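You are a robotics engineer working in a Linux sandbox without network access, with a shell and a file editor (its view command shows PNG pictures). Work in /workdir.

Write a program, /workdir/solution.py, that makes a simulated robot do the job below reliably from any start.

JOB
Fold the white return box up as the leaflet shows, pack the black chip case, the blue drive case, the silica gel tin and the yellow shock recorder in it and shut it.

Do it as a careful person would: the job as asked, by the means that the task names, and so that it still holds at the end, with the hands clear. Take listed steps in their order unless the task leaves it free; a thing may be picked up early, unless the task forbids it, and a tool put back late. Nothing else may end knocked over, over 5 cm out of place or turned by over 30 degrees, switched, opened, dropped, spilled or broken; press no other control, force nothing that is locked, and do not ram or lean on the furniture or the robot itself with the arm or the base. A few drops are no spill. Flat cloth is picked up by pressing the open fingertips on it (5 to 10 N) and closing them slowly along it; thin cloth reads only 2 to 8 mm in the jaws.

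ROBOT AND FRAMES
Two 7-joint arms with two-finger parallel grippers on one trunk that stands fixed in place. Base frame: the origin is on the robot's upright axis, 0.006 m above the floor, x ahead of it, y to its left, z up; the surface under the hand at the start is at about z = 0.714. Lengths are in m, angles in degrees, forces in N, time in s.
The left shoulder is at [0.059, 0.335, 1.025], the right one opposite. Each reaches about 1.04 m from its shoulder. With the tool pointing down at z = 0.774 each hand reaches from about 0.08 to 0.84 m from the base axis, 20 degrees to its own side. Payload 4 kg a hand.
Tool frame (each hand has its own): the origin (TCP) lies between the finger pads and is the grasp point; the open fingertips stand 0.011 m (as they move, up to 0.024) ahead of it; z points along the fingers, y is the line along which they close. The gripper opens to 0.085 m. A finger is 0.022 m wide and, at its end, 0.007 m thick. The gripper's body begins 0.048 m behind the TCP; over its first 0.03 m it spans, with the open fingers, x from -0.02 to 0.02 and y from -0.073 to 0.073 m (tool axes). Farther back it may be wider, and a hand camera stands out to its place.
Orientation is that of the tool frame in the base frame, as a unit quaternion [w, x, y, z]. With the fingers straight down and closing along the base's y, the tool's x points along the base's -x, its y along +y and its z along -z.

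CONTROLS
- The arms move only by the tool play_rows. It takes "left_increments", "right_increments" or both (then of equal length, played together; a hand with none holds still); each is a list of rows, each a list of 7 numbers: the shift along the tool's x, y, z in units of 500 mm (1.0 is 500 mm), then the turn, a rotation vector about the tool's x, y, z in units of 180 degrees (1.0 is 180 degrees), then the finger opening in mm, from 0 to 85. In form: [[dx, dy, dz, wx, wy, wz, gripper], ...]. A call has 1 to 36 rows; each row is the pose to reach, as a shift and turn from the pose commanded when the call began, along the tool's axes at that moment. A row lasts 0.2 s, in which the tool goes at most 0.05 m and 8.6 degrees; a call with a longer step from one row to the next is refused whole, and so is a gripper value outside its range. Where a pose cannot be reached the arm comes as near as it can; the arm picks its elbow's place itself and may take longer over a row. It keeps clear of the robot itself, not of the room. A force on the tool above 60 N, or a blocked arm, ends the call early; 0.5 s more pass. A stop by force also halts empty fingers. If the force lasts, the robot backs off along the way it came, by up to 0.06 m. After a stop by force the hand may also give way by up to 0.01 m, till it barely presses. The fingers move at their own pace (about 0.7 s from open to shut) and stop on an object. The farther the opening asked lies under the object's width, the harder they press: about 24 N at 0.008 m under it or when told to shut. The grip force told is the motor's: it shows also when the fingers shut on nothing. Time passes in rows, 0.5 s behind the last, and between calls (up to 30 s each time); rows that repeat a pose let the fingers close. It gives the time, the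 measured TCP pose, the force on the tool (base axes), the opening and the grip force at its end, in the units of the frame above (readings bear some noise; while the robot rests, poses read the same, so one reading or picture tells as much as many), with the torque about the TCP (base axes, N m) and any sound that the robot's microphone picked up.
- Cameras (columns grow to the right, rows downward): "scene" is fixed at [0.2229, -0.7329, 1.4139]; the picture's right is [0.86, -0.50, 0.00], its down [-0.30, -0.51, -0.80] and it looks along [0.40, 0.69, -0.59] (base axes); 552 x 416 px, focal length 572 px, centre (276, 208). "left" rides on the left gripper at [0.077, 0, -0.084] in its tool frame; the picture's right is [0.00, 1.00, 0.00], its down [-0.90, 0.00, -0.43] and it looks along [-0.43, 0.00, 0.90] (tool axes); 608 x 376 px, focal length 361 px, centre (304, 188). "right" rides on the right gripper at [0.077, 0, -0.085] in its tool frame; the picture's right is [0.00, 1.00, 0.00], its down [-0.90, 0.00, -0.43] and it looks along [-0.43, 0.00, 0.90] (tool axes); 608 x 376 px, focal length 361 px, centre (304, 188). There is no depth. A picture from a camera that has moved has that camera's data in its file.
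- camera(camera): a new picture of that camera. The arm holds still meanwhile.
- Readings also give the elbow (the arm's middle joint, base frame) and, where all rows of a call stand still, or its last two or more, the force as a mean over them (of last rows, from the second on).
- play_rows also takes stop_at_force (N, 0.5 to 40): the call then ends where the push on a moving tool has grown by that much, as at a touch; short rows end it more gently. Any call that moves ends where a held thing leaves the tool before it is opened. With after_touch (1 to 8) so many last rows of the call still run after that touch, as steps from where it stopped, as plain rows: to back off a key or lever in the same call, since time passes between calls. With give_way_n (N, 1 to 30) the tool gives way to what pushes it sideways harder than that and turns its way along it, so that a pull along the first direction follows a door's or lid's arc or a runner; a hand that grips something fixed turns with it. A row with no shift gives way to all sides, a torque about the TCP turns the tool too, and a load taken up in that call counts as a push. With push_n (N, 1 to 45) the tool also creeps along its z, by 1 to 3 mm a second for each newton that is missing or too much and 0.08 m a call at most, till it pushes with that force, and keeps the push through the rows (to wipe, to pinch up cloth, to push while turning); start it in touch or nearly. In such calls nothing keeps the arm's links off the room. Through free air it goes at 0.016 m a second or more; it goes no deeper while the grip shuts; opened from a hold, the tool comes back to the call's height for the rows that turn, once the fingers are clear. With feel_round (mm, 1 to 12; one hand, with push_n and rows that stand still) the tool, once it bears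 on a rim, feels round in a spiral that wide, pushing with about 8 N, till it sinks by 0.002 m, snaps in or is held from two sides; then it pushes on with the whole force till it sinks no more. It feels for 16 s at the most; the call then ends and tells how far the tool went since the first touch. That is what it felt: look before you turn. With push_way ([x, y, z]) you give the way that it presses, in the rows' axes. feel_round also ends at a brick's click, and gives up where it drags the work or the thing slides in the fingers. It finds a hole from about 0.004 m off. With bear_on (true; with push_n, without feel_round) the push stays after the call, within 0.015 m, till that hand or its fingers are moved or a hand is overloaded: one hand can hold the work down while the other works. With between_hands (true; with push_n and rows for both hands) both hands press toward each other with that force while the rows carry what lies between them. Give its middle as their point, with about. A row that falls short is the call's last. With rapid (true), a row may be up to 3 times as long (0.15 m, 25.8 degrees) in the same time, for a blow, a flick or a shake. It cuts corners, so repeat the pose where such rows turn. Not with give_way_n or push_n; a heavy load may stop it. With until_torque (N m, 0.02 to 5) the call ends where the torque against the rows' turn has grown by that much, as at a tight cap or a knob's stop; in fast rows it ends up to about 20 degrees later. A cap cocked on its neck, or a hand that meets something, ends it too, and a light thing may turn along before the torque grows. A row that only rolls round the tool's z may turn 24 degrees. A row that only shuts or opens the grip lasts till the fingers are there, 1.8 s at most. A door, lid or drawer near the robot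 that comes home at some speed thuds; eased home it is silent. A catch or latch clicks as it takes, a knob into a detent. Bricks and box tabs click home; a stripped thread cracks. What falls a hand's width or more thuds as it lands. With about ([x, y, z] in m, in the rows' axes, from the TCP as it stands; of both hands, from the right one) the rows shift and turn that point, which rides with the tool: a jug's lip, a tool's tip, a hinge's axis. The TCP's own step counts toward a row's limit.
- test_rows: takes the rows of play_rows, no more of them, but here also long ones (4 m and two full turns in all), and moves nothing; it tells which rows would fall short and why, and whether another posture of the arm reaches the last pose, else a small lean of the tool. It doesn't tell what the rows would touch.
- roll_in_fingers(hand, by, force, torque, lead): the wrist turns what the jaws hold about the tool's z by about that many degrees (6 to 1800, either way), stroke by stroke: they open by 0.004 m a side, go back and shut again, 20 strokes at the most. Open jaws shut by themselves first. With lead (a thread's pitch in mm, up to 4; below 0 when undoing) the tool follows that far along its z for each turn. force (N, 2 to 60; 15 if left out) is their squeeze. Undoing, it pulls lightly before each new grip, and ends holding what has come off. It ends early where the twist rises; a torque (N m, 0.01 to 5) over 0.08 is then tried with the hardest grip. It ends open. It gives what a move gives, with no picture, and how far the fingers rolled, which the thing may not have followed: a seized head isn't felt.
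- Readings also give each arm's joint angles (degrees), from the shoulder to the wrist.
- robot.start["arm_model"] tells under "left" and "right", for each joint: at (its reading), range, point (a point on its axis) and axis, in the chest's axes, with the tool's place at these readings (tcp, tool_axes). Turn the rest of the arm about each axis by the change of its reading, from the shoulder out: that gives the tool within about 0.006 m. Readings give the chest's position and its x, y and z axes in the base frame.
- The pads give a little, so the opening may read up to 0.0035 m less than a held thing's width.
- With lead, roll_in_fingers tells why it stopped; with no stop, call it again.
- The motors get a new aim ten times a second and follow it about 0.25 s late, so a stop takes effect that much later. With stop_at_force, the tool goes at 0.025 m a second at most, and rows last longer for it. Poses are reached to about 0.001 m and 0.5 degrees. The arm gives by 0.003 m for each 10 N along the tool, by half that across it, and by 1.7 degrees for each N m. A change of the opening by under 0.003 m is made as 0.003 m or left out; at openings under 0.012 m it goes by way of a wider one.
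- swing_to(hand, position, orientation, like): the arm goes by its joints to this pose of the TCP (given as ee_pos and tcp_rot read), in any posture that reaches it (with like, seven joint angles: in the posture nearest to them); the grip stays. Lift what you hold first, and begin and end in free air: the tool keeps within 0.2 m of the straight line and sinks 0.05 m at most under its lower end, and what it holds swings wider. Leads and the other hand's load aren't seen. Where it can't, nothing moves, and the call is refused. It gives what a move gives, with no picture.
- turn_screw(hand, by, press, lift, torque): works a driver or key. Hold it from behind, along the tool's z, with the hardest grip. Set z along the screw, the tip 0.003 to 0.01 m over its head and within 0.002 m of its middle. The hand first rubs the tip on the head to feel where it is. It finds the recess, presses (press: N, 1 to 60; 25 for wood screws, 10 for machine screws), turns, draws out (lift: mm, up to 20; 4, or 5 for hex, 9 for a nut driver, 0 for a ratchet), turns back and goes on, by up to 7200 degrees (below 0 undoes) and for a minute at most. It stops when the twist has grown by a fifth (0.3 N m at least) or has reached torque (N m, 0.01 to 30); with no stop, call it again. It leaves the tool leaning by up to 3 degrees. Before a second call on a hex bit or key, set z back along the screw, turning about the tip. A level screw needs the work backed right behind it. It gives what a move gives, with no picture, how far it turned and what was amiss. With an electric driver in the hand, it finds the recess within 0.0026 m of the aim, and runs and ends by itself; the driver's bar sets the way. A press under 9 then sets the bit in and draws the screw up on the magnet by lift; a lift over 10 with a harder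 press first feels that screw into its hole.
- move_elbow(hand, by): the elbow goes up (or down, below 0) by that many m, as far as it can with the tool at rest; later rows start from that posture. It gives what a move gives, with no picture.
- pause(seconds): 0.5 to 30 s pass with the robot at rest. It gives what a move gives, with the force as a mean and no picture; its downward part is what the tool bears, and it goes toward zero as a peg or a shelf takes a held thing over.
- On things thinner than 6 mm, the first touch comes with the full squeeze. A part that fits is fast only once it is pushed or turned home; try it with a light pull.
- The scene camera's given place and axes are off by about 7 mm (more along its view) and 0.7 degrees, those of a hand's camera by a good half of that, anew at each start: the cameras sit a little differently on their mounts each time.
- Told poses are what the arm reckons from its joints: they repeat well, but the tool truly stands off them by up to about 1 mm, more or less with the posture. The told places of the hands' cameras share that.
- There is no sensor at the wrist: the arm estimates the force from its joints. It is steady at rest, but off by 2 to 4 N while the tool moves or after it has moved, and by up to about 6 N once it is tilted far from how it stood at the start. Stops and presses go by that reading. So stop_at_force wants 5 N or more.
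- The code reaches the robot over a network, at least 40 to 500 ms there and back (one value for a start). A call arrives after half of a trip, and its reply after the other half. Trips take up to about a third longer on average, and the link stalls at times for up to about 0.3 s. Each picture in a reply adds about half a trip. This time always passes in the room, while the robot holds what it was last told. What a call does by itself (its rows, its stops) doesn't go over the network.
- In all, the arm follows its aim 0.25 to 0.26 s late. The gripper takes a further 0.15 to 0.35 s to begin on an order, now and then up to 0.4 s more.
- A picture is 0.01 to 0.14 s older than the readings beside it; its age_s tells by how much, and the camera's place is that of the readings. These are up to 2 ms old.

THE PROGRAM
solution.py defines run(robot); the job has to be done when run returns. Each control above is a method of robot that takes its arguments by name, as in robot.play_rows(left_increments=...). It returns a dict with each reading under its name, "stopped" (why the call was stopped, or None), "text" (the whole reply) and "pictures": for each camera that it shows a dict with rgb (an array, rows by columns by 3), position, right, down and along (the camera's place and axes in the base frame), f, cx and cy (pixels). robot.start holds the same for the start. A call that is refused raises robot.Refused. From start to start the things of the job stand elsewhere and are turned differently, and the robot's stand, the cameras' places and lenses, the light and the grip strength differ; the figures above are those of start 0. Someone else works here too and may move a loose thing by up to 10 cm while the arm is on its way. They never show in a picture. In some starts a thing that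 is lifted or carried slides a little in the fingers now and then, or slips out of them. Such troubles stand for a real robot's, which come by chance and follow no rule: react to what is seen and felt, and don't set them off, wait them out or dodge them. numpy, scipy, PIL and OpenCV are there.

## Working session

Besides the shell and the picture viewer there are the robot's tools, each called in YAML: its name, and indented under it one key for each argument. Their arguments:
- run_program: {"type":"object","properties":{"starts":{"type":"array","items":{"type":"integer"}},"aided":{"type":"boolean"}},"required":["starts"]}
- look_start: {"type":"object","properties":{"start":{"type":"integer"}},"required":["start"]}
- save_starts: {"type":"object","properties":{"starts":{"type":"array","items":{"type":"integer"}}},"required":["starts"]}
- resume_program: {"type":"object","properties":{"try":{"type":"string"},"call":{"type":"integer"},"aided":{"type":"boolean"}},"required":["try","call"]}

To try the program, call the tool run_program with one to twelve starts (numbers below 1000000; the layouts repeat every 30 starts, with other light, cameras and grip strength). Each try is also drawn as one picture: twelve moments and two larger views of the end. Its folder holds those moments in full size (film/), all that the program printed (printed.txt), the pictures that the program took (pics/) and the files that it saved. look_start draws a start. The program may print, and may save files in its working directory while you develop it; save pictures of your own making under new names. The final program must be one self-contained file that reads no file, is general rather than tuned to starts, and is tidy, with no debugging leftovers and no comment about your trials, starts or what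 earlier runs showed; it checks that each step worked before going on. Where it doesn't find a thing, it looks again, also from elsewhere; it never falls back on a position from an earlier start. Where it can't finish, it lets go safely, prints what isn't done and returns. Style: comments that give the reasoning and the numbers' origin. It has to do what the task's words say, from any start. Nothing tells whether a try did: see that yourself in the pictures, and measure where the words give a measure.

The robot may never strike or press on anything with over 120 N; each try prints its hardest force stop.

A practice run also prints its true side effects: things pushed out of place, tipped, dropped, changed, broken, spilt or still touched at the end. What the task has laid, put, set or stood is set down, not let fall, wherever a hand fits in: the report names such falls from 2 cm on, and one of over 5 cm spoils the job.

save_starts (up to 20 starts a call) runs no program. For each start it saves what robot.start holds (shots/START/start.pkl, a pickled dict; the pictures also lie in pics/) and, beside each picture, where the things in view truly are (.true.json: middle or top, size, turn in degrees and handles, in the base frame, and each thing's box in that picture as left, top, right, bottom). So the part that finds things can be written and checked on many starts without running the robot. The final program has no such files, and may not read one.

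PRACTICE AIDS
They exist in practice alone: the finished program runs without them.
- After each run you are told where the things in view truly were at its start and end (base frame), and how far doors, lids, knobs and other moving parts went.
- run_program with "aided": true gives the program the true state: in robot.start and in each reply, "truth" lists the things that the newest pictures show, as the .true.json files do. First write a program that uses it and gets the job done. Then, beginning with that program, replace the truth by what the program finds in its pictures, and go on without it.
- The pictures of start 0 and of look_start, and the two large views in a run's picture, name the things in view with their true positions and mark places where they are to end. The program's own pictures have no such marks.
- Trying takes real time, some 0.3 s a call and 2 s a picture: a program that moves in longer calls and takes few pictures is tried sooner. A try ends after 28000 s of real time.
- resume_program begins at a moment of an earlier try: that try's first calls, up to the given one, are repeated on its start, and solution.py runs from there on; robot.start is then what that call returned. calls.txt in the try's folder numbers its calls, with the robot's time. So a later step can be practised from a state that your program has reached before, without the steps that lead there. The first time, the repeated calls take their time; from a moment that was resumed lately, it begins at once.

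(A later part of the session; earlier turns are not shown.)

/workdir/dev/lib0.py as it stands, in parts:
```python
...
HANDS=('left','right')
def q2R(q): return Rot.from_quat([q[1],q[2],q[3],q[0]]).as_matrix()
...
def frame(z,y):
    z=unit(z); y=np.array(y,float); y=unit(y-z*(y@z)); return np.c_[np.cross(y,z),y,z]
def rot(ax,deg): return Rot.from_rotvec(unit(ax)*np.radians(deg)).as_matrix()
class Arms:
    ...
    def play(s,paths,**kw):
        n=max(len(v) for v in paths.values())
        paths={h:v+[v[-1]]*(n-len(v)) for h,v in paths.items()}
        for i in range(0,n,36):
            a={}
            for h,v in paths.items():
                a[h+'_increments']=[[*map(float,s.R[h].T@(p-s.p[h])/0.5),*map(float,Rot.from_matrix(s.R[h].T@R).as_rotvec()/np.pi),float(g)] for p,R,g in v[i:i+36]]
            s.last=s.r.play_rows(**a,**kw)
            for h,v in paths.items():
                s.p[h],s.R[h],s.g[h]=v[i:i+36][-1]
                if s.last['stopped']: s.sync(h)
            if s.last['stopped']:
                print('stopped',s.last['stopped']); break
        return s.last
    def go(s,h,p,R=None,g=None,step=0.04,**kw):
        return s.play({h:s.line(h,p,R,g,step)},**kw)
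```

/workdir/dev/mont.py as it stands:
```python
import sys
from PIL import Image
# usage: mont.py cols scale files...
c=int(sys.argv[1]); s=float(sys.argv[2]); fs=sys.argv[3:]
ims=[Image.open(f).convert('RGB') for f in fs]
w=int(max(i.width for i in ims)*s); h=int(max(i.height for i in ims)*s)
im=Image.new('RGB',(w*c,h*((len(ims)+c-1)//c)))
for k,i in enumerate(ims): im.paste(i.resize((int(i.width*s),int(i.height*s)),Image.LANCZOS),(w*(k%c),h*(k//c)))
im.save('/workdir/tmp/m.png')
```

View /workdir/tmp/m.png

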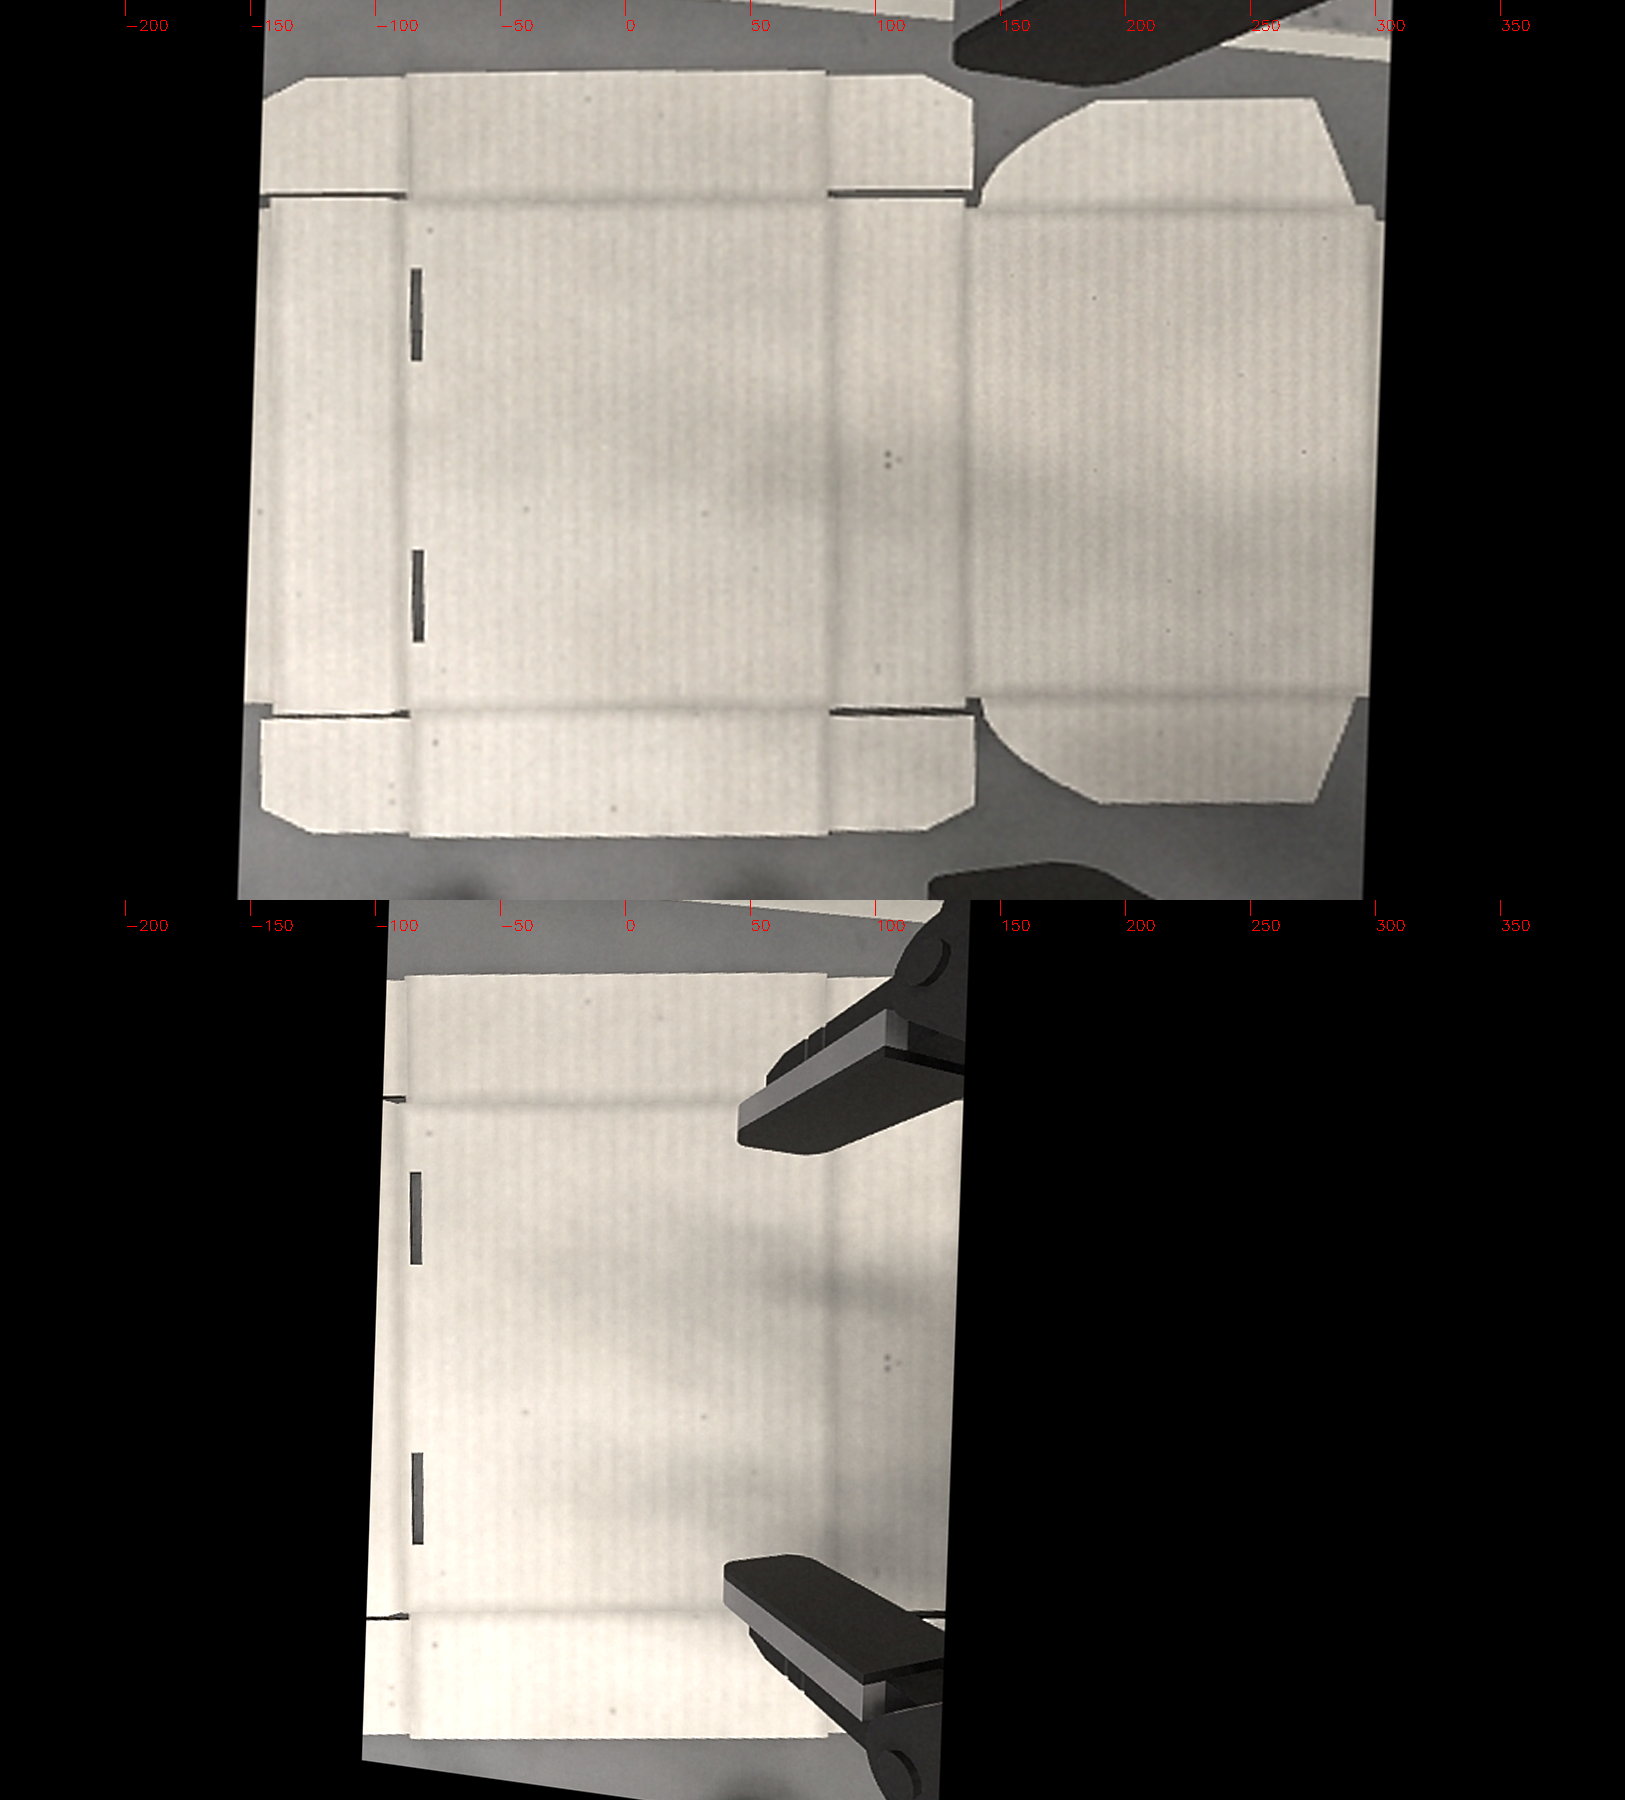

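View /workdir/runs/003_start7/film.png

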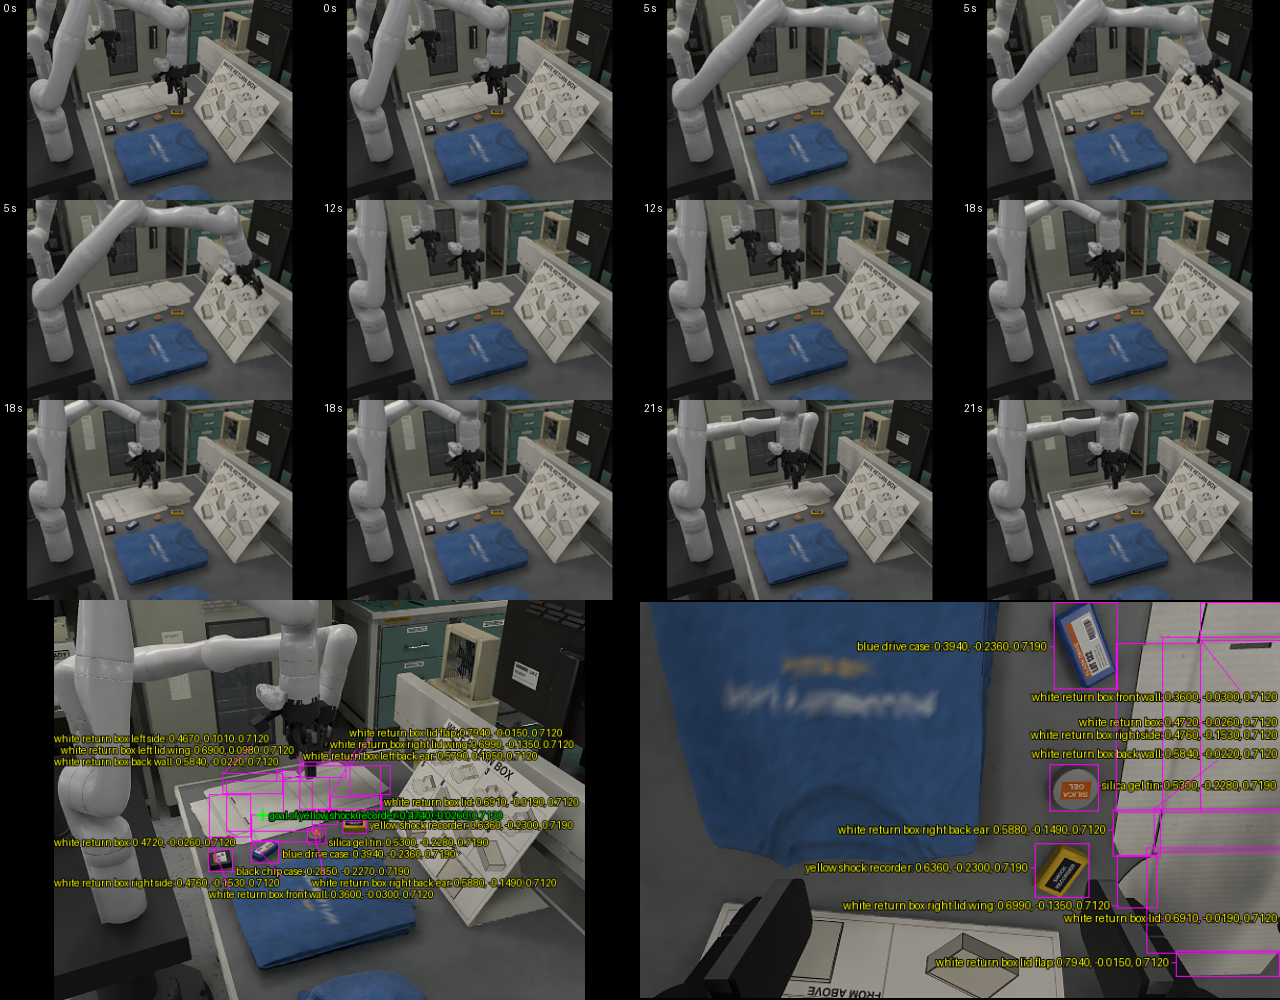

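```bash
cd /workdir; cat >> dev/lib0.py <<'EOF'
SH={'left side':'LS','right side':'RS','left front ear':'LFE','right front ear':'RFE','left back ear':'LBE','right back ear':'RBE','front wall':'FW','wall top':'WT','inner wall':'IW','back wall':'BW','lid':'LID','left lid wing':'LW','right lid wing':'RW','lid flap':'FL'}
class Box:
    def __init__(s,truth):
        th={t['name']:t for t in truth}
        t=th['white return box']
        s.o=np.array(t['centre'],float); s.o[2]=(t['centre'][2]+sum(t['foot_top_z']))/3-0.0015
        s.a=t['yaw']+90; s.R=rot([0,0,1],s.a)
    def P(s,x,y,z): return s.o+s.R@np.array([x,y,z])/1000
    def L(s,p): return s.R.T@(np.array(p)-s.o)*1000
def show(A,B,tag=''):
    r=A.last
    o=f"{tag} t={r['t']} "
    for h in HANDS:
        R=q2R(r[h+'_tcp_rot'])
        o+=f"{h[0]}:{np.round(B.L(r[h+'_ee_pos']+R[:,2]*0.024),1)} F{np.round(B.R.T@r[h+'_wrist_force'],1)} g{r[h+'_gripper_width']*1000:.1f} "
    for t in r.get('truth',[]):
        n=t['name'].replace('white return box','').strip()
        if n in SH: o+=f"{SH[n]}={t['now']:.0f} "
        if n=='': o+=f"box{np.round(B.L(t['centre']))} {t['yaw']+90-B.a:.0f} tilt{t['tilt']} "
    ex=[l for l in r['text'].split('\n') if not l.startswith(('t:','left_','right_','chest'))]
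    print(o,ex if ex else '')
EOF
cat > dev/e2.py <<'EOF'
def run(robot):
    A=Arms(robot); B=Box(robot.start['truth'])
    def tip(h,xyz,R=None,g=None,step=0.04,**kw):
        R=A.R[h] if R is None else B.R@R
        A.go(h,B.P(*xyz)-R[:,2]*0.024,R,g,step,**kw); show(A,B,f'{h} {np.round(xyz,1)}')
    D=frame([0,0,-1],[0,1,0])
    tip('left',[0,70,150],rot([1,0,0],-15)@D,0)
    tip('right',[0,-165,150],D,0)
    tip('left',[0,70,15])
    tip('left',[0,70,-5],stop_at_force=8)
    tip('left',[0,70,-1])
    tip('right',[0,-166,12])
    tip('right',[0,-166,-5],stop_at_force=6,step=0.001)
    tip('right',[0,-166,1.0])
    robot.camera(camera='right');robot.camera(camera='scene')
    tip('right',[0,-150,1.0],stop_at_force=6,step=0.001)
    y0=B.L(A.last['right_ee_pos'])[1]
    for a in [5,10,20,30]:
        tip('right',[0,y0+51.5*(1-np.cos(np.radians(a))),1+51.5*np.sin(np.radians(a))],step=0.002)
    robot.camera(camera='right');robot.camera(camera='scene')
    for a in [45,60,90,105,120,135]:
        a=np.radians(a)
        z=22
        y=-101.5-7-1.5-(z if a<np.pi/2 else 51*np.sin(a))/np.tan(a)
        tip('right',[0,y,z],step=0.01)
        tip('right',[0,-160,z],step=0.01)
    robot.camera(camera='right');robot.camera(camera='scene')
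    for i in range(3):
        A.last=robot.pause(seconds=10); show(A,B)
EOF
cat dev/lib0.py dev/e2.py > solution.py
```

```text
(no output)
```

run_program:
  starts: [7]
  aided: true

```text
start 7: the program ran to its end; ended at 77 s after 34 calls; force stops 0; side effects: rb box is still touched; picture: runs/004_start7/film.png
truly, at the start (base frame, m): white return box middle [0.472, -0.026, 0.712], turned -88.0 degrees; black chip case middle [0.285, -0.227, 0.719], turned 82.0 degrees; white return box inside top [0.474, -0.026, 0.713], turned -88.0 degrees; blue drive case middle [0.394, -0.236, 0.719], turned -150.0 degrees; silica gel tin middle [0.53, -0.228, 0.719], turned -90.0 degrees; yellow shock recorder middle [0.636, -0.23, 0.719], turned 154.0 degrees; folded blue t-shirt middle [0.446, -0.462, 0.74], turned -92.0 degrees; folded blue t-shirt middle [0.464, -0.458, 0.719], turned -95.0 degrees; white return box front wall middle [0.36, -0.03, 0.712], turned to -0.0 degrees (shut 90.0, open 0.0); white return box wall top middle [0.331, -0.031, 0.712], turned to -0.0 degrees (shut 90.0, open 0.0); white return box inner wall middle [0.302, -0.032, 0.712], turned to -0.0 degrees (shut 90.0, open 0.0); white return box left front ear middle [0.355, 0.097, 0.712], turned to -0.0 degrees (shut 90.0, open 0.0); white return box left side middle [0.467, 0.101, 0.712], turned to 0.0 degrees (shut 90.0, open 0.0); white return box right front ear middle [0.364, -0.157, 0.712], turned to -0.0 degrees (shut 90.0, open 0.0); return box leaflet middle [0.807, -0.439, 0.843], turned -96.0 degrees; white return box right side middle [0.476, -0.153, 0.712], turned to 0.0 degrees (shut 90.0, open 0.0)
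truly, at the end (base frame, m): white return box middle [0.472, -0.026, 0.712], turned -88.0 degrees; black chip case middle [0.285, -0.227, 0.719], turned 82.0 degrees; white return box inside top [0.474, -0.026, 0.713], turned -88.0 degrees; blue drive case middle [0.394, -0.236, 0.719], turned -150.0 degrees; silica gel tin middle [0.53, -0.228, 0.719], turned -90.0 degrees; yellow shock recorder middle [0.636, -0.23, 0.719], turned 154.0 degrees; white return box right side middle [0.476, -0.153, 0.712], turned to -0.0 degrees (shut 90.0, open 0.0); white return box left side middle [0.468, 0.101, 0.712], turned to 0.0 degrees (shut 90.0, open 0.0); white return box right back ear middle [0.588, -0.149, 0.712], turned to 0.0 degrees (shut 90.0, open 0.0); white return box left back ear middle [0.579, 0.104, 0.712], turned to 0.0 degrees (shut 90.0, open 0.0); white return box right front ear middle [0.364, -0.157, 0.712], turned to 0.0 degrees (shut 90.0, open 0.0); white return box left front ear middle [0.355, 0.097, 0.712], turned to -0.0 degrees (shut 90.0, open 0.0); white return box back wall middle [0.584, -0.022, 0.712], turned to -0.0 degrees (shut 90.0, open 0.0); white return box front wall middle [0.36, -0.03, 0.712], turned to -0.0 degrees (shut 90.0, open 0.0); white return box wall top middle [0.331, -0.031, 0.712], turned to 0.0 degrees (shut 90.0, open 0.0); white return box inner wall middle [0.303, -0.032, 0.712], turned to 0.0 degrees (shut 90.0, open 0.0)
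truly, parts that move: white return box front wall turns from 90 (shut) to 0 (open) degrees: -0 at the start, -0 to -0 on the way, -0 at the end; white return box wall top turns from 90 (shut) to 0 (open) degrees: -0 at the start, -0 to -0 on the way, 0 at the end; white return box inner wall turns from 90 (shut) to 0 (open) degrees: -0 at the start, -0 to -0 on the way, 0 at the end; white return box left front ear turns from 90 (shut) to 0 (open) degrees: -0 at the start, -0 to -0 on the way, -0 at the end; white return box left side turns from 90 (shut) to 0 (open) degrees: 0 at the start, 0 to 0 on the way, 0 at the end; white return box right front ear turns from 90 (shut) to 0 (open) degrees: -0 at the start, -0 to -0 on the way, 0 at the end; white return box right side turns from 90 (shut) to 0 (open) degrees: 0 at the start, 0 to 0 on the way, -0 at the end; white return box left back ear turns from 90 (shut) to 0 (open) degrees: 0 at the start, 0 to 0 on the way, 0 at the end
 LBE=0 LFE=-0 BW=-0 FW=-0 WT=-0 IW=0  ["right joints allow a turn about the tool's z of: [30.0, -360.0]"]
right [   0 -160   22] t=31.8 l:[ 0.1 69.9  4. ] F[2.7 0.7 3.1] g0.0 r:[   0.7 -159.7   22.5] F[ 0.7  1.3 -0.2] g0.0 box[0. 0. 2.] 0 tilt0 RS=-0 LS=0 RBE=0 LBE=0 RFE=0 LFE=-0 BW=-0 FW=-0 WT=-0 IW=0  ["right joints allow a turn about the tool's z of: [30.0, -360.0]"]
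right [  0.  -96.8  22. ] t=33.8 l:[ 0.1 69.9  4. ] F[2.6 0.5 2.8] g0.0 r:[  0.4 -97.   21.7] F[ 0.9 -1.6 -0.6] g0.0 box[0. 0. 2.] 0 tilt0 RS=-0 LS=0 RBE=0 LBE=0 RFE=0 LFE=-0 BW=-0 FW=-0 WT=0 IW=0  ["right joints allow a turn about the tool's z of: [20.0, -360.0]"]
right [   0 -160   22] t=35.9 l:[ 0.1 69.9  4. ] F[2.6 0.5 3. ] g0.0 r:[   0.6 -160.6   22. ] F[-0.4  1.3 -1. ] g0.0 box[0. 0. 2.] 0 tilt0 RS=-0 LS=0 RBE=0 LBE=0 LFE=-0 RFE=0 BW=-0 FW=-0 WT=0 IW=0  ["right joints allow a turn about the tool's z of: [30.0, -360.0]"]
right [  0.  -84.5  22. ] t=38.1 l:[ 0.1 69.9  4. ] F[2.5 0.5 3. ] g0.0 r:[  0.2 -84.1  21.2] F[ 0.3 -0.6  0.1] g0.0 box[0. 0. 2.] 0 tilt0 LS=0 RS=-0 LBE=0 LFE=-0 RBE=0 RFE=0 BW=-0 FW=-0 WT=0 IW=0  ["right joints allow a turn about the tool's z of: [20.0, -360.0]"]
right [   0 -160   22] t=40.3 l:[ 0.1 69.9  4. ] F[2.7 0.5 3. ] g0.0 r:[   0.8 -160.    22.3] F[ 0.3  1.4 -1.2] g0.0 box[0. 0. 2.] 0 tilt0 RS=-0 LS=0 RBE=0 LBE=0 LFE=-0 RFE=0 BW=-0 FW=-0 WT=0 IW=0  ["right joints allow a turn about the tool's z of: [30.0, -360.0]"]
right [  0.  -73.9  22. ] t=42.7 l:[ 0.1 69.9  4. ] F[2.7 0.4 2.8] g0.0 r:[  0.7 -73.9  21.8] F[-0.6 -1.2 -1.3] g0.0 box[0. 0. 2.] 0 tilt0 LS=0 RS=-0 LBE=0 LFE=-0 RBE=0 RFE=0 BW=-0 FW=-0 WT=0 IW=0  ["right joints allow a turn about the tool's z of: [20.0, -360.0]"]
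right [   0 -160   22] t=45.0 l:[ 0.1 69.9  4. ] F[2.7 0.6 3. ] g0.0 r:[   1.  -160.1   21.9] F[ 0.1  2.  -1.1] g0.0 box[0. 0. 2.] 0 tilt0 RS=-0 LS=0 RBE=0 LBE=0 RFE=0 LFE=-0 BW=-0 FW=-0 WT=0 IW=0  ["right joints allow a turn about the tool's z of: [30.0, -360.0]"]
 t=55.8 l:[ 0.1 69.9  4. ] F[2.7 0.4 2.9] g0.0 r:[   0.5 -160.6   22.1] F[ 0.5  1.8 -1.2] g0.0 box[0. 0. 2.] 0 tilt0 RS=-0 LS=0 RBE=0 LBE=0 RFE=0 LFE=-0 BW=-0 FW=-0 WT=0 IW=0  
 t=66.4 l:[ 0.1 69.9  4. ] F[2.6 0.4 2.8] g0.0 r:[   0.5 -160.6   22.1] F[ 0.4  1.7 -1.2] g0.0 box[0. 0. 2.] 0 tilt0 RS=-0 LS=0 RBE=0 LBE=0 RFE=0 LFE=-0 BW=-0 FW=-0 WT=0 IW=0  
 t=77.0 l:[ 0.1 69.9  4. ] F[2.7 0.3 3. ] g0.0 r:[   0.5 -160.6   22.1] F[ 0.4  1.7 -1.3] g0.0 box[0. 0. 2.] 0 tilt0 RS=-0 LS=0 RBE=0 LBE=0 RFE=0 LFE=-0 BW=-0 FW=-0 WT=0 IW=0
```

```bash
cd /workdir; d=$(ls -d runs/* | tail -1); cat $d/printed.txt; python3 dev/mont.py 2 1 $(ls $d/pics/*.png | tail -6)
```

```text
left [  0  70 150] t=1.9 l:[  0.   70.2 150.2] F[0.7 0.2 0. ] g0.0 r:[  37.3 -400.7  219.1] F[ 0.6  0.1 -1.1] g85.3 box[0. 0. 2.] 0 tilt0 LS=0 LBE=0 LFE=-0 BW=-0 FW=-0 WT=-0 IW=-0 RS=0  ["left joints allow a turn about the tool's z of: [80.0, -360.0]"]
right [   0 -165  150] t=4.0 l:[  0.   70.4 150.1] F[0.7 0.1 0.1] g0.0 r:[  -0.1 -164.7  150. ] F[ 0.9 -0.4  0.2] g0.0 box[0. 0. 2.] 0 tilt0 RS=0 LS=0 RBE=0 RFE=-0 LBE=0 LFE=-0 BW=-0 FW=-0 WT=-0 IW=-0  ["right joints allow a turn about the tool's z of: [40.0, -360.0]"]
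left [ 0 70 15] t=5.4 l:[-0.1 69.9 14.8] F[1.6 0.1 1.4] g0.0 r:[  -0.1 -164.7  150. ] F[ 1.3  0.2 -0.2] g0.0 box[0. 0. 2.] 0 tilt0 LS=0 LBE=0 LFE=-0 BW=-0 FW=-0 WT=-0 RS=0 IW=-0 RBE=0 RFE=-0  ["left joints allow a turn about the tool's z of: [80.0, -360.0]"]
stopped stopped in row 1 (left hand): the force on the tool changed by as much as was asked; the commanded pose now lies on the row's line, as far along as the tool got
left [ 0 70 -5] t=6.9 l:[ 0.2 70.   3.9] F[2.  0.9 3.2] g0.0 r:[  -0.2 -164.7  150. ] F[ 1.   0.4 -0.1] g0.0 box[0. 0. 2.] 0 tilt0 LS=0 LBE=0 LFE=0 BW=0 FW=-0 WT=-0 RS=-0 IW=-0 RBE=0 RFE=-0  ["left joints allow a turn about the tool's z of: [80.0, -360.0]", "stopped in row 1 (left hand): the force on the tool changed by as much as was asked; the commanded pose now lies on the row's line, as far along as the tool got"]
left [ 0 70 -1] t=7.7 l:[ 0.  70.1  3.2] F[-0.1  2.9 11.7] g0.0 r:[  -0.3 -164.7  150.1] F[ 1.   0.5 -0.1] g0.0 box[0. 0. 2.] 0 tilt0 LS=0 LBE=0 LFE=0 BW=0 FW=-0 WT=-0 RS=-0 IW=-0 RBE=0 RFE=-0  ["left joints allow a turn about the tool's z of: [80.0, -360.0]"]
right [   0 -166   12] t=9.2 l:[ 0.  70.1  3.1] F[ 0.1  2.7 11.6] g0.0 r:[  -0.8 -167.1   11.4] F[-0.1  0.7 -0.3] g0.0 box[0. 0. 2.] 0 tilt0 RS=0 LS=0 RFE=-0 RBE=0 LBE=0 LFE=0 BW=0 FW=-0 WT=-0 IW=-0  ["right joints allow a turn about the tool's z of: [40.0, -360.0]"]
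stopped stopped in row 16 (right hand): the force on the tool changed by as much as was asked; the commanded pose now lies on the row's line, as far along as the tool got
right [   0 -166   -5] t=13.0 l:[ 0.1 69.9  4. ] F[2.5 0.5 3. ] g0.0 r:[  -0.9 -166.3   -0.2] F[0.1 0.1 0.3] g0.0 box[0. 0. 2.] 0 tilt0 RS=-0 LS=0 RFE=-0 RBE=0 LBE=0 LFE=0 BW=0 FW=0 WT=-0 IW=-0  ["right joints allow a turn about the tool's z of: [40.0, -360.0]", "stopped in row 16 (right hand): the force on the tool changed by as much as was asked; the commanded pose now lies on the row's line, as far along as the tool got"]
right [   0. -166.    1.] t=13.8 l:[ 0.1 69.9  4. ] F[2.5 0.4 2.8] g0.0 r:[   0.8 -166.     1. ] F[-0.5 -0.6 -0.1] g0.0 box[0. 0. 2.] 0 tilt0 RS=-0 LS=0 RBE=0 RFE=-0 LBE=0 LFE=-0 BW=0 FW=0 WT=-0 IW=-0  ["right joints allow a turn about the tool's z of: [40.0, -360.0]"]
right [   0. -150.    1.] t=18.0 l:[ 0.1 69.9  4. ] F[2.9 0.4 2.7] g0.0 r:[   0.8 -150.5    3. ] F[ 1.2 -3.5  3.1] g0.0 box[0. 0. 2.] 0 tilt0 RS=-0 LS=0 RBE=0 RFE=0 LBE=0 LFE=0 BW=0 FW=0 WT=-0 IW=-0  ["right joints allow a turn about the tool's z of: [30.0, -360.0]"]
right [   0.  -150.2    5.5] t=19.2 l:[ 0.1 69.9  4. ] F[2.6 0.6 2.8] g0.0 r:[   0.4 -150.     5. ] F[ 0.3 -0.  -1.9] g0.0 box[0. 0. 2.] 0 tilt0 RS=-0 LS=0 RBE=0 RFE=0 LBE=0 LFE=0 BW=0 FW=0 WT=-0 IW=-0  ["right joints allow a turn about the tool's z of: [30.0, -360.0]"]
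right [   0.  -149.6    9.9] t=20.3 l:[ 0.1 69.9  4. ] F[2.6 0.3 2.9] g0.0 r:[   0.7 -150.3   10.3] F[ 0.3  1.4 -1.4] g0.0 box[0. 0. 2.] 0 tilt0 RS=-0 LS=0 RBE=0 RFE=0 LBE=0 LFE=0 BW=0 FW=0 WT=-0 IW=-0  ["right joints allow a turn about the tool's z of: [30.0, -360.0]"]
right [   0.  -147.3   18.6] t=21.9 l:[ 0.1 69.9  4. ] F[2.5 0.6 2.9] g0.0 r:[   0.5 -147.3   18.8] F[ 0.3  1.2 -1.8] g0.0 box[0. 0. 2.] 0 tilt0 RS=-0 LS=0 RBE=0 RFE=0 LBE=0 LFE=0 BW=-0 FW=0 WT=-0 IW=-0  ["right joints allow a turn about the tool's z of: [30.0, -360.0]"]
right [   0.  -143.5   26.7] t=23.5 l:[ 0.1 69.9  4. ] F[2.6 0.4 2.8] g0.0 r:[   0.7 -143.2   26.7] F[ 0.7 -0.1 -2.2] g0.0 box[0. 0. 2.] 0 tilt0 RS=-0 LS=0 RBE=0 RFE=0 LBE=0 LFE=0 BW=-0 FW=0 WT=-0 IW=-0  ["right joints allow a turn about the tool's z of: [30.0, -360.0]"]
right [   0. -132.   22.] t=24.7 l:[ 0.1 69.9  4. ] F[2.5 0.5 2.9] g0.0 r:[   0.7 -131.5   21.3] F[-0.8 -2.2  0.3] g0.0 box[0. 0. 2.] 0 tilt0 RS=-0 LS=0 RBE=0 RFE=0 LBE=0 LFE=0 BW=-0 FW=0 WT=-0 IW=-0  ["right joints allow a turn about the tool's z of: [30.0, -360.0]"]
right [   0 -160   22] t=25.9 l:[ 0.1 69.9  4. ] F[2.7 0.7 3. ] g0.0 r:[   1.  -159.5   22.1] F[0.1 2.  0.1] g0.0 box[0. 0. 2.] 0 tilt0 RS=-0 LS=0 RBE=0 LBE=0 LFE=0 RFE=0 BW=-0 FW=-0 WT=-0 IW=-0  ["right joints allow a turn about the tool's z of: [30.0, -360.0]"]
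right [   0.  -122.7   22. ] t=27.3 l:[ 0.1 69.9  4. ] F[2.6 0.4 2.8] g0.0 r:[   0.8 -122.8   22.3] F[-0.5 -1.  -0.6] g0.0 box[0. 0. 2.] 0 tilt0 RS=-0 LS=0 RBE=0 RFE=0 LBE=0 LFE=0 BW=-0 FW=-0 WT=-0 IW=-0  ["right joints allow a turn about the tool's z of: [30.0, -360.0]"]
right [   0 -160   22] t=28.6 l:[ 0.1 69.9  4. ] F[2.6 0.7 3. ] g0.0 r:[   0.8 -160.1   22.1] F[ 1.   2.2 -0.1] g0.0 box[0. 0. 2.] 0 tilt0 RS=-0 LS=0 RBE=0 LBE=0 RFE=0 LFE=-0 BW=-0 FW=-0 WT=-0 IW=0  ["right joints allow a turn about the tool's z of: [30.0, -360.0]"]
right [   0. -110.   22.] t=30.2 l:[ 0.1 69.9  4. ] F[2.7 0.5 2.8] g0.0 r:[   0.7 -110.3   22.2] F[-0.2 -0.5 -0.3] g0.0 box[0. 0. 2.] 0 tilt0 RS=-0 LS=0 RBE=0 RFE=0 LBE=0 LFE=-0 BW=-0 FW=-0 WT=-0 IW=0  ["right joints allow a turn about the tool's z of: [30.0, -360.0]"]
right [   0 -160   22] t=31.8 l:[ 0.1 69.9  4. ] F[2.7 0.7 3.1] g0.0 r:[   0.7 -159.7   22.5] F[ 0.7  1.3 -0.2] g0.0 box[0. 0. 2.] 0 tilt0 RS=-0 LS=0 RBE=0 LBE=0 RFE=0 LFE=-0 BW=-0 FW=-0 WT=-0 IW=0  ["right joints allow a turn about the tool's z of: [30.0, -360.0]"]
right [  0.  -96.8  22. ] t=33.8 l:[ 0.1 69.9  4. ] F[2.6 0.5 2.8] g0.0 r:[  0.4 -97.   21.7] F[ 0.9 -1.6 -0.6] g0.0 box[0. 0. 2.] 0 tilt0 RS=-0 LS=0 RBE=0 LBE=0 RFE=0 LFE=-0 BW=-0 FW=-0 WT=0 IW=0  ["right joints allow a turn about the tool's z of: [20.0, -360.0]"]
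right [   0 -160   22] t=35.9 l:[ 0.1 69.9  4. ] F[2.6 0.5 3. ] g0.0 r:[   0.6 -160.6   22. ] F[-0.4  1.3 -1. ] g0.0 box[0. 0. 2.] 0 tilt0 RS=-0 LS=0 RBE=0 LBE=0 LFE=-0 RFE=0 BW=-0 FW=-0 WT=0 IW=0  ["right joints allow a turn about the tool's z of: [30.0, -360.0]"]
right [  0.  -84.5  22. ] t=38.1 l:[ 0.1 69.9  4. ] F[2.5 0.5 3. ] g0.0 r:[  0.2 -84.1  21.2] F[ 0.3 -0.6  0.1] g0.0 box[0. 0. 2.] 0 tilt0 LS=0 RS=-0 LBE=0 LFE=-0 RBE=0 RFE=0 BW=-0 FW=-0 WT=0 IW=0  ["right joints allow a turn about the tool's z of: [20.0, -360.0]"]
right [   0 -160   22] t=40.3 l:[ 0.1 69.9  4. ] F[2.7 0.5 3. ] g0.0 r:[   0.8 -160.    22.3] F[ 0.3  1.4 -1.2] g0.0 box[0. 0. 2.] 0 tilt0 RS=-0 LS=0 RBE=0 LBE=0 LFE=-0 RFE=0 BW=-0 FW=-0 WT=0 IW=0  ["right joints allow a turn about the tool's z of: [30.0, -360.0]"]
right [  0.  -73.9  22. ] t=42.7 l:[ 0.1 69.9  4. ] F[2.7 0.4 2.8] g0.0 r:[  0.7 -73.9  21.8] F[-0.6 -1.2 -1.3] g0.0 box[0. 0. 2.] 0 tilt0 LS=0 RS=-0 LBE=0 LFE=-0 RBE=0 RFE=0 BW=-0 FW=-0 WT=0 IW=0  ["right joints allow a turn about the tool's z of: [20.0, -360.0]"]
right [   0 -160   22] t=45.0 l:[ 0.1 69.9  4. ] F[2.7 0.6 3. ] g0.0 r:[   1.  -160.1   21.9] F[ 0.1  2.  -1.1] g0.0 box[0. 0. 2.] 0 tilt0 RS=-0 LS=0 RBE=0 LBE=0 RFE=0 LFE=-0 BW=-0 FW=-0 WT=0 IW=0  ["right joints allow a turn about the tool's z of: [30.0, -360.0]"]
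 t=55.8 l:[ 0.1 69.9  4. ] F[2.7 0.4 2.9] g0.0 r:[   0.5 -160.6   22.1] F[ 0.5  1.8 -1.2] g0.0 box[0. 0. 2.] 0 tilt0 RS=-0 LS=0 RBE=0 LBE=0 RFE=0 LFE=-0 BW=-0 FW=-0 WT=0 IW=0  
 t=66.4 l:[ 0.1 69.9  4. ] F[2.6 0.4 2.8] g0.0 r:[   0.5 -160.6   22.1] F[ 0.4  1.7 -1.2] g0.0 box[0. 0. 2.] 0 tilt0 RS=-0 LS=0 RBE=0 LBE=0 RFE=0 LFE=-0 BW=-0 FW=-0 WT=0 IW=0  
 t=77.0 l:[ 0.1 69.9  4. ] F[2.7 0.3 3. ] g0.0 r:[   0.5 -160.6   22.1] F[ 0.4  1.7 -1.3] g0.0 box[0. 0. 2.] 0 tilt0 RS=-0 LS=0 RBE=0 LBE=0 RFE=0 LFE=-0 BW=-0 FW=-0 WT=0 IW=0  
```

View /workdir/tmp/m.png

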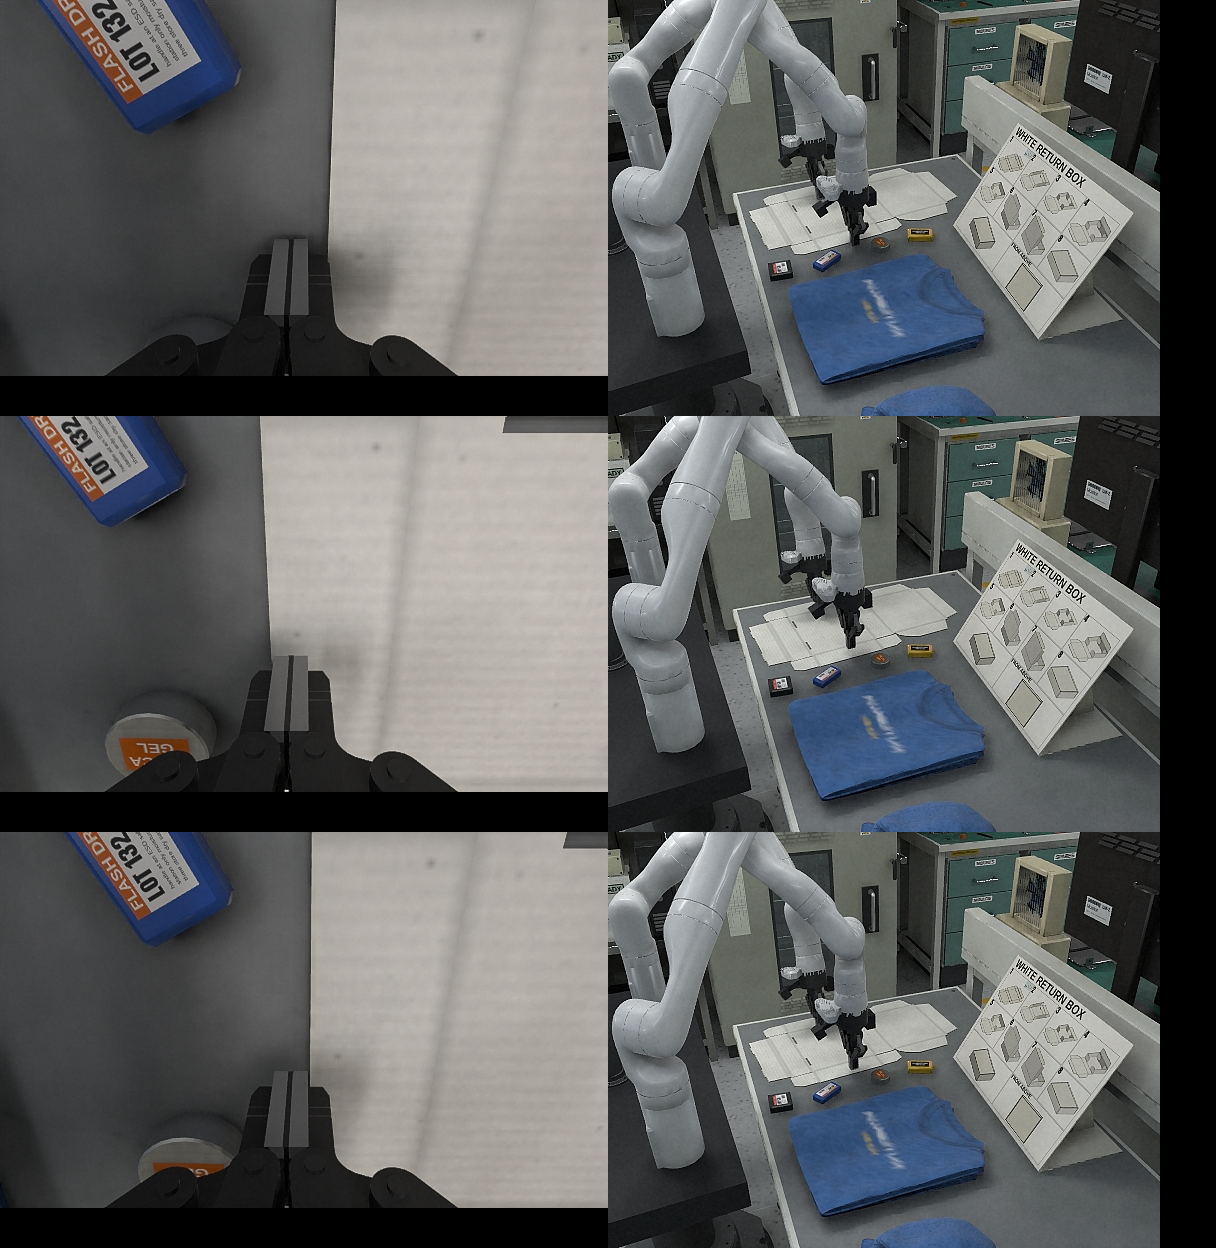

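```bash
cd /workdir; python3 - <<'EOF'
s=open('dev/lib0.py').read()
s=s.replace("""        if n in SH: o+=""","""        if n in SH and abs(t['now'])>0.6: o+=""")
s=s.replace("""if not l.startswith(('t:','left_','right_','chest'))]
    print(o,ex if ex else '')""","""if not l.startswith(('t:','left_','right_','chest','left joints','right joints'))]
    log(o,[e[:150] for e in ex] if ex else '')
def log(*a):
    with open('log.txt','a') as f: print(*a,file=f)""")
s=s.replace("print('stopped',s.last['stopped']); break","break")
open('dev/lib0.py','w').write(s)
EOF
cat > dev/e2.py <<'EOF'
def run(robot):
    A=Arms(robot); B=Box(robot.start['truth'])
    def tip(h,xyz,R=None,g=None,step=0.04,off=(0,0,24),**kw):
        R=A.R[h] if R is None else B.R@R
        A.go(h,B.P(*xyz)-R@off/1000,R,g,step,**kw); show(A,B,f'{h} {np.round(xyz,1)} is {np.round(at(h,off),1)}')
    def at(h,off): return B.L(A.last[h+'_ee_pos']+q2R(A.last[h+'_tcp_rot'])@off/1000)
    def ang(n): return [t['now'] for t in A.last['truth'] if t['name']=='white return box '+n][0]
    D=frame([0,0,-1],[0,1,0])
    tip('left',[0,70,15],rot([1,0,0],-15)@D,0)
    tip('left',[0,70,-3],step=0.005)
    for tilt in [8,20,35]:
        off=np.array([0,-25,20.5])
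        tip('right',[0,-160,100],rot([1,0,0],tilt)@D,50,off=off)
        tip('right',[0,-160,6],off=off)
        for z in [2,1,0,-1,-2,-3]:
            tip('right',[0,-160,z],off=off)
            if A.last['right_wrist_force'][2]>2.5: break
        z0=at('right',off)[2]
        robot.camera(camera='right')
        for y in [-155,-153,-152,-151,-150]:
            tip('right',[0,y,z0-0.3],off=off,step=0.002)
            if A.last['right_wrist_force'][1]<-7: break
        for a in [5,10,20,30]:
            tip('right',[0,y+51.5*(1-np.cos(np.radians(a))),z0+51.5*np.sin(np.radians(a))],step=0.002,off=off)
        robot.camera(camera='right')
        if ang('right side')>15: break
    tip('right',[0,-130,22],step=0.005,off=off,g=85)
    off=np.array([0,-42.5,11])
    for a in [45,60,90,105,120,135]:
        a=np.radians(a)
        z=28
        y=-101.5-1.5-(z if a<np.pi/2 else z)/np.tan(a)
        tip('right',[0,y,z],step=0.01,off=off)
        tip('right',[0,y-45,z],step=0.01,off=off)
    robot.camera(camera='right');robot.camera(camera='scene')
    for i in range(2):
        A.last=robot.pause(seconds=5); show(A,B)
EOF
cat dev/lib0.py dev/e2.py > solution.py
```

```text
(no output)
```

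run_program:
  starts: [7]
  aided: true

```text
start 7: the program ran to its end; ended at 81 s after 66 calls; force stops 0; side effects: rb box is still touched; picture: runs/005_start7/film.png
truly, at the start (base frame, m): white return box middle [0.472, -0.026, 0.712], turned -88.0 degrees; black chip case middle [0.285, -0.227, 0.719], turned 82.0 degrees; white return box inside top [0.474, -0.026, 0.713], turned -88.0 degrees; blue drive case middle [0.394, -0.236, 0.719], turned -150.0 degrees; silica gel tin middle [0.53, -0.228, 0.719], turned -90.0 degrees; yellow shock recorder middle [0.636, -0.23, 0.719], turned 154.0 degrees; folded blue t-shirt middle [0.446, -0.462, 0.74], turned -92.0 degrees; folded blue t-shirt middle [0.464, -0.458, 0.719], turned -95.0 degrees; white return box front wall middle [0.36, -0.03, 0.712], turned to -0.0 degrees (shut 90.0, open 0.0); white return box wall top middle [0.331, -0.031, 0.712], turned to -0.0 degrees (shut 90.0, open 0.0); white return box inner wall middle [0.302, -0.032, 0.712], turned to -0.0 degrees (shut 90.0, open 0.0); white return box left front ear middle [0.355, 0.097, 0.712], turned to -0.0 degrees (shut 90.0, open 0.0); white return box left side middle [0.467, 0.101, 0.712], turned to 0.0 degrees (shut 90.0, open 0.0); white return box right front ear middle [0.364, -0.157, 0.712], turned to -0.0 degrees (shut 90.0, open 0.0); return box leaflet middle [0.807, -0.439, 0.843], turned -96.0 degrees; white return box right side middle [0.476, -0.153, 0.712], turned to 0.0 degrees (shut 90.0, open 0.0)
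truly, at the end (base frame, m): white return box middle [0.473, -0.027, 0.712], turned -88.0 degrees; black chip case middle [0.285, -0.227, 0.719], turned 82.0 degrees; white return box inside top [0.474, -0.027, 0.713], turned -88.0 degrees; blue drive case middle [0.394, -0.236, 0.719], turned -150.0 degrees; silica gel tin middle [0.53, -0.228, 0.719], turned -90.0 degrees; yellow shock recorder middle [0.636, -0.23, 0.719], turned 154.0 degrees; white return box left side middle [0.468, 0.1, 0.712], turned to 0.0 degrees (shut 90.0, open 0.0); white return box right side middle [0.477, -0.154, 0.712], turned to -0.0 degrees (shut 90.0, open 0.0); white return box left back ear middle [0.58, 0.104, 0.712], turned to 0.0 degrees (shut 90.0, open 0.0); white return box left front ear middle [0.356, 0.096, 0.712], turned to -0.0 degrees (shut 90.0, open 0.0); white return box right front ear middle [0.365, -0.158, 0.712], turned to 0.0 degrees (shut 90.0, open 0.0); white return box right back ear middle [0.589, -0.15, 0.712], turned to 0.0 degrees (shut 90.0, open 0.0); white return box back wall middle [0.585, -0.023, 0.712], turned to 0.0 degrees (shut 90.0, open 0.0); white return box front wall middle [0.36, -0.031, 0.712], turned to 0.0 degrees (shut 90.0, open 0.0); white return box wall top middle [0.332, -0.032, 0.712], turned to -0.0 degrees (shut 90.0, open 0.0); white return box inner wall middle [0.303, -0.033, 0.712], turned to -0.0 degrees (shut 90.0, open 0.0)
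truly, parts that move: white return box front wall turns from 90 (shut) to 0 (open) degrees: -0 at the start, -0 to -0 on the way, 0 at the end; white return box wall top turns from 90 (shut) to 0 (open) degrees: -0 at the start, -0 to -0 on the way, -0 at the end; white return box inner wall turns from 90 (shut) to 0 (open) degrees: -0 at the start, -0 to -0 on the way, -0 at the end; white return box left front ear turns from 90 (shut) to 0 (open) degrees: -0 at the start, -0 to -0 on the way, -0 at the end; white return box left side turns from 90 (shut) to 0 (open) degrees: 0 at the start, 0 to 0 on the way, 0 at the end; white return box right front ear turns from 90 (shut) to 0 (open) degrees: -0 at the start, -0 to -0 on the way, 0 at the end; white return box right side turns from 90 (shut) to 0 (open) degrees: 0 at the start, 0 to 4.4 on the way, -0 at the end; white return box left back ear turns from 90 (shut) to 0 (open) degrees: 0 at the start, 0 to 0 on the way, 0 at the end
```

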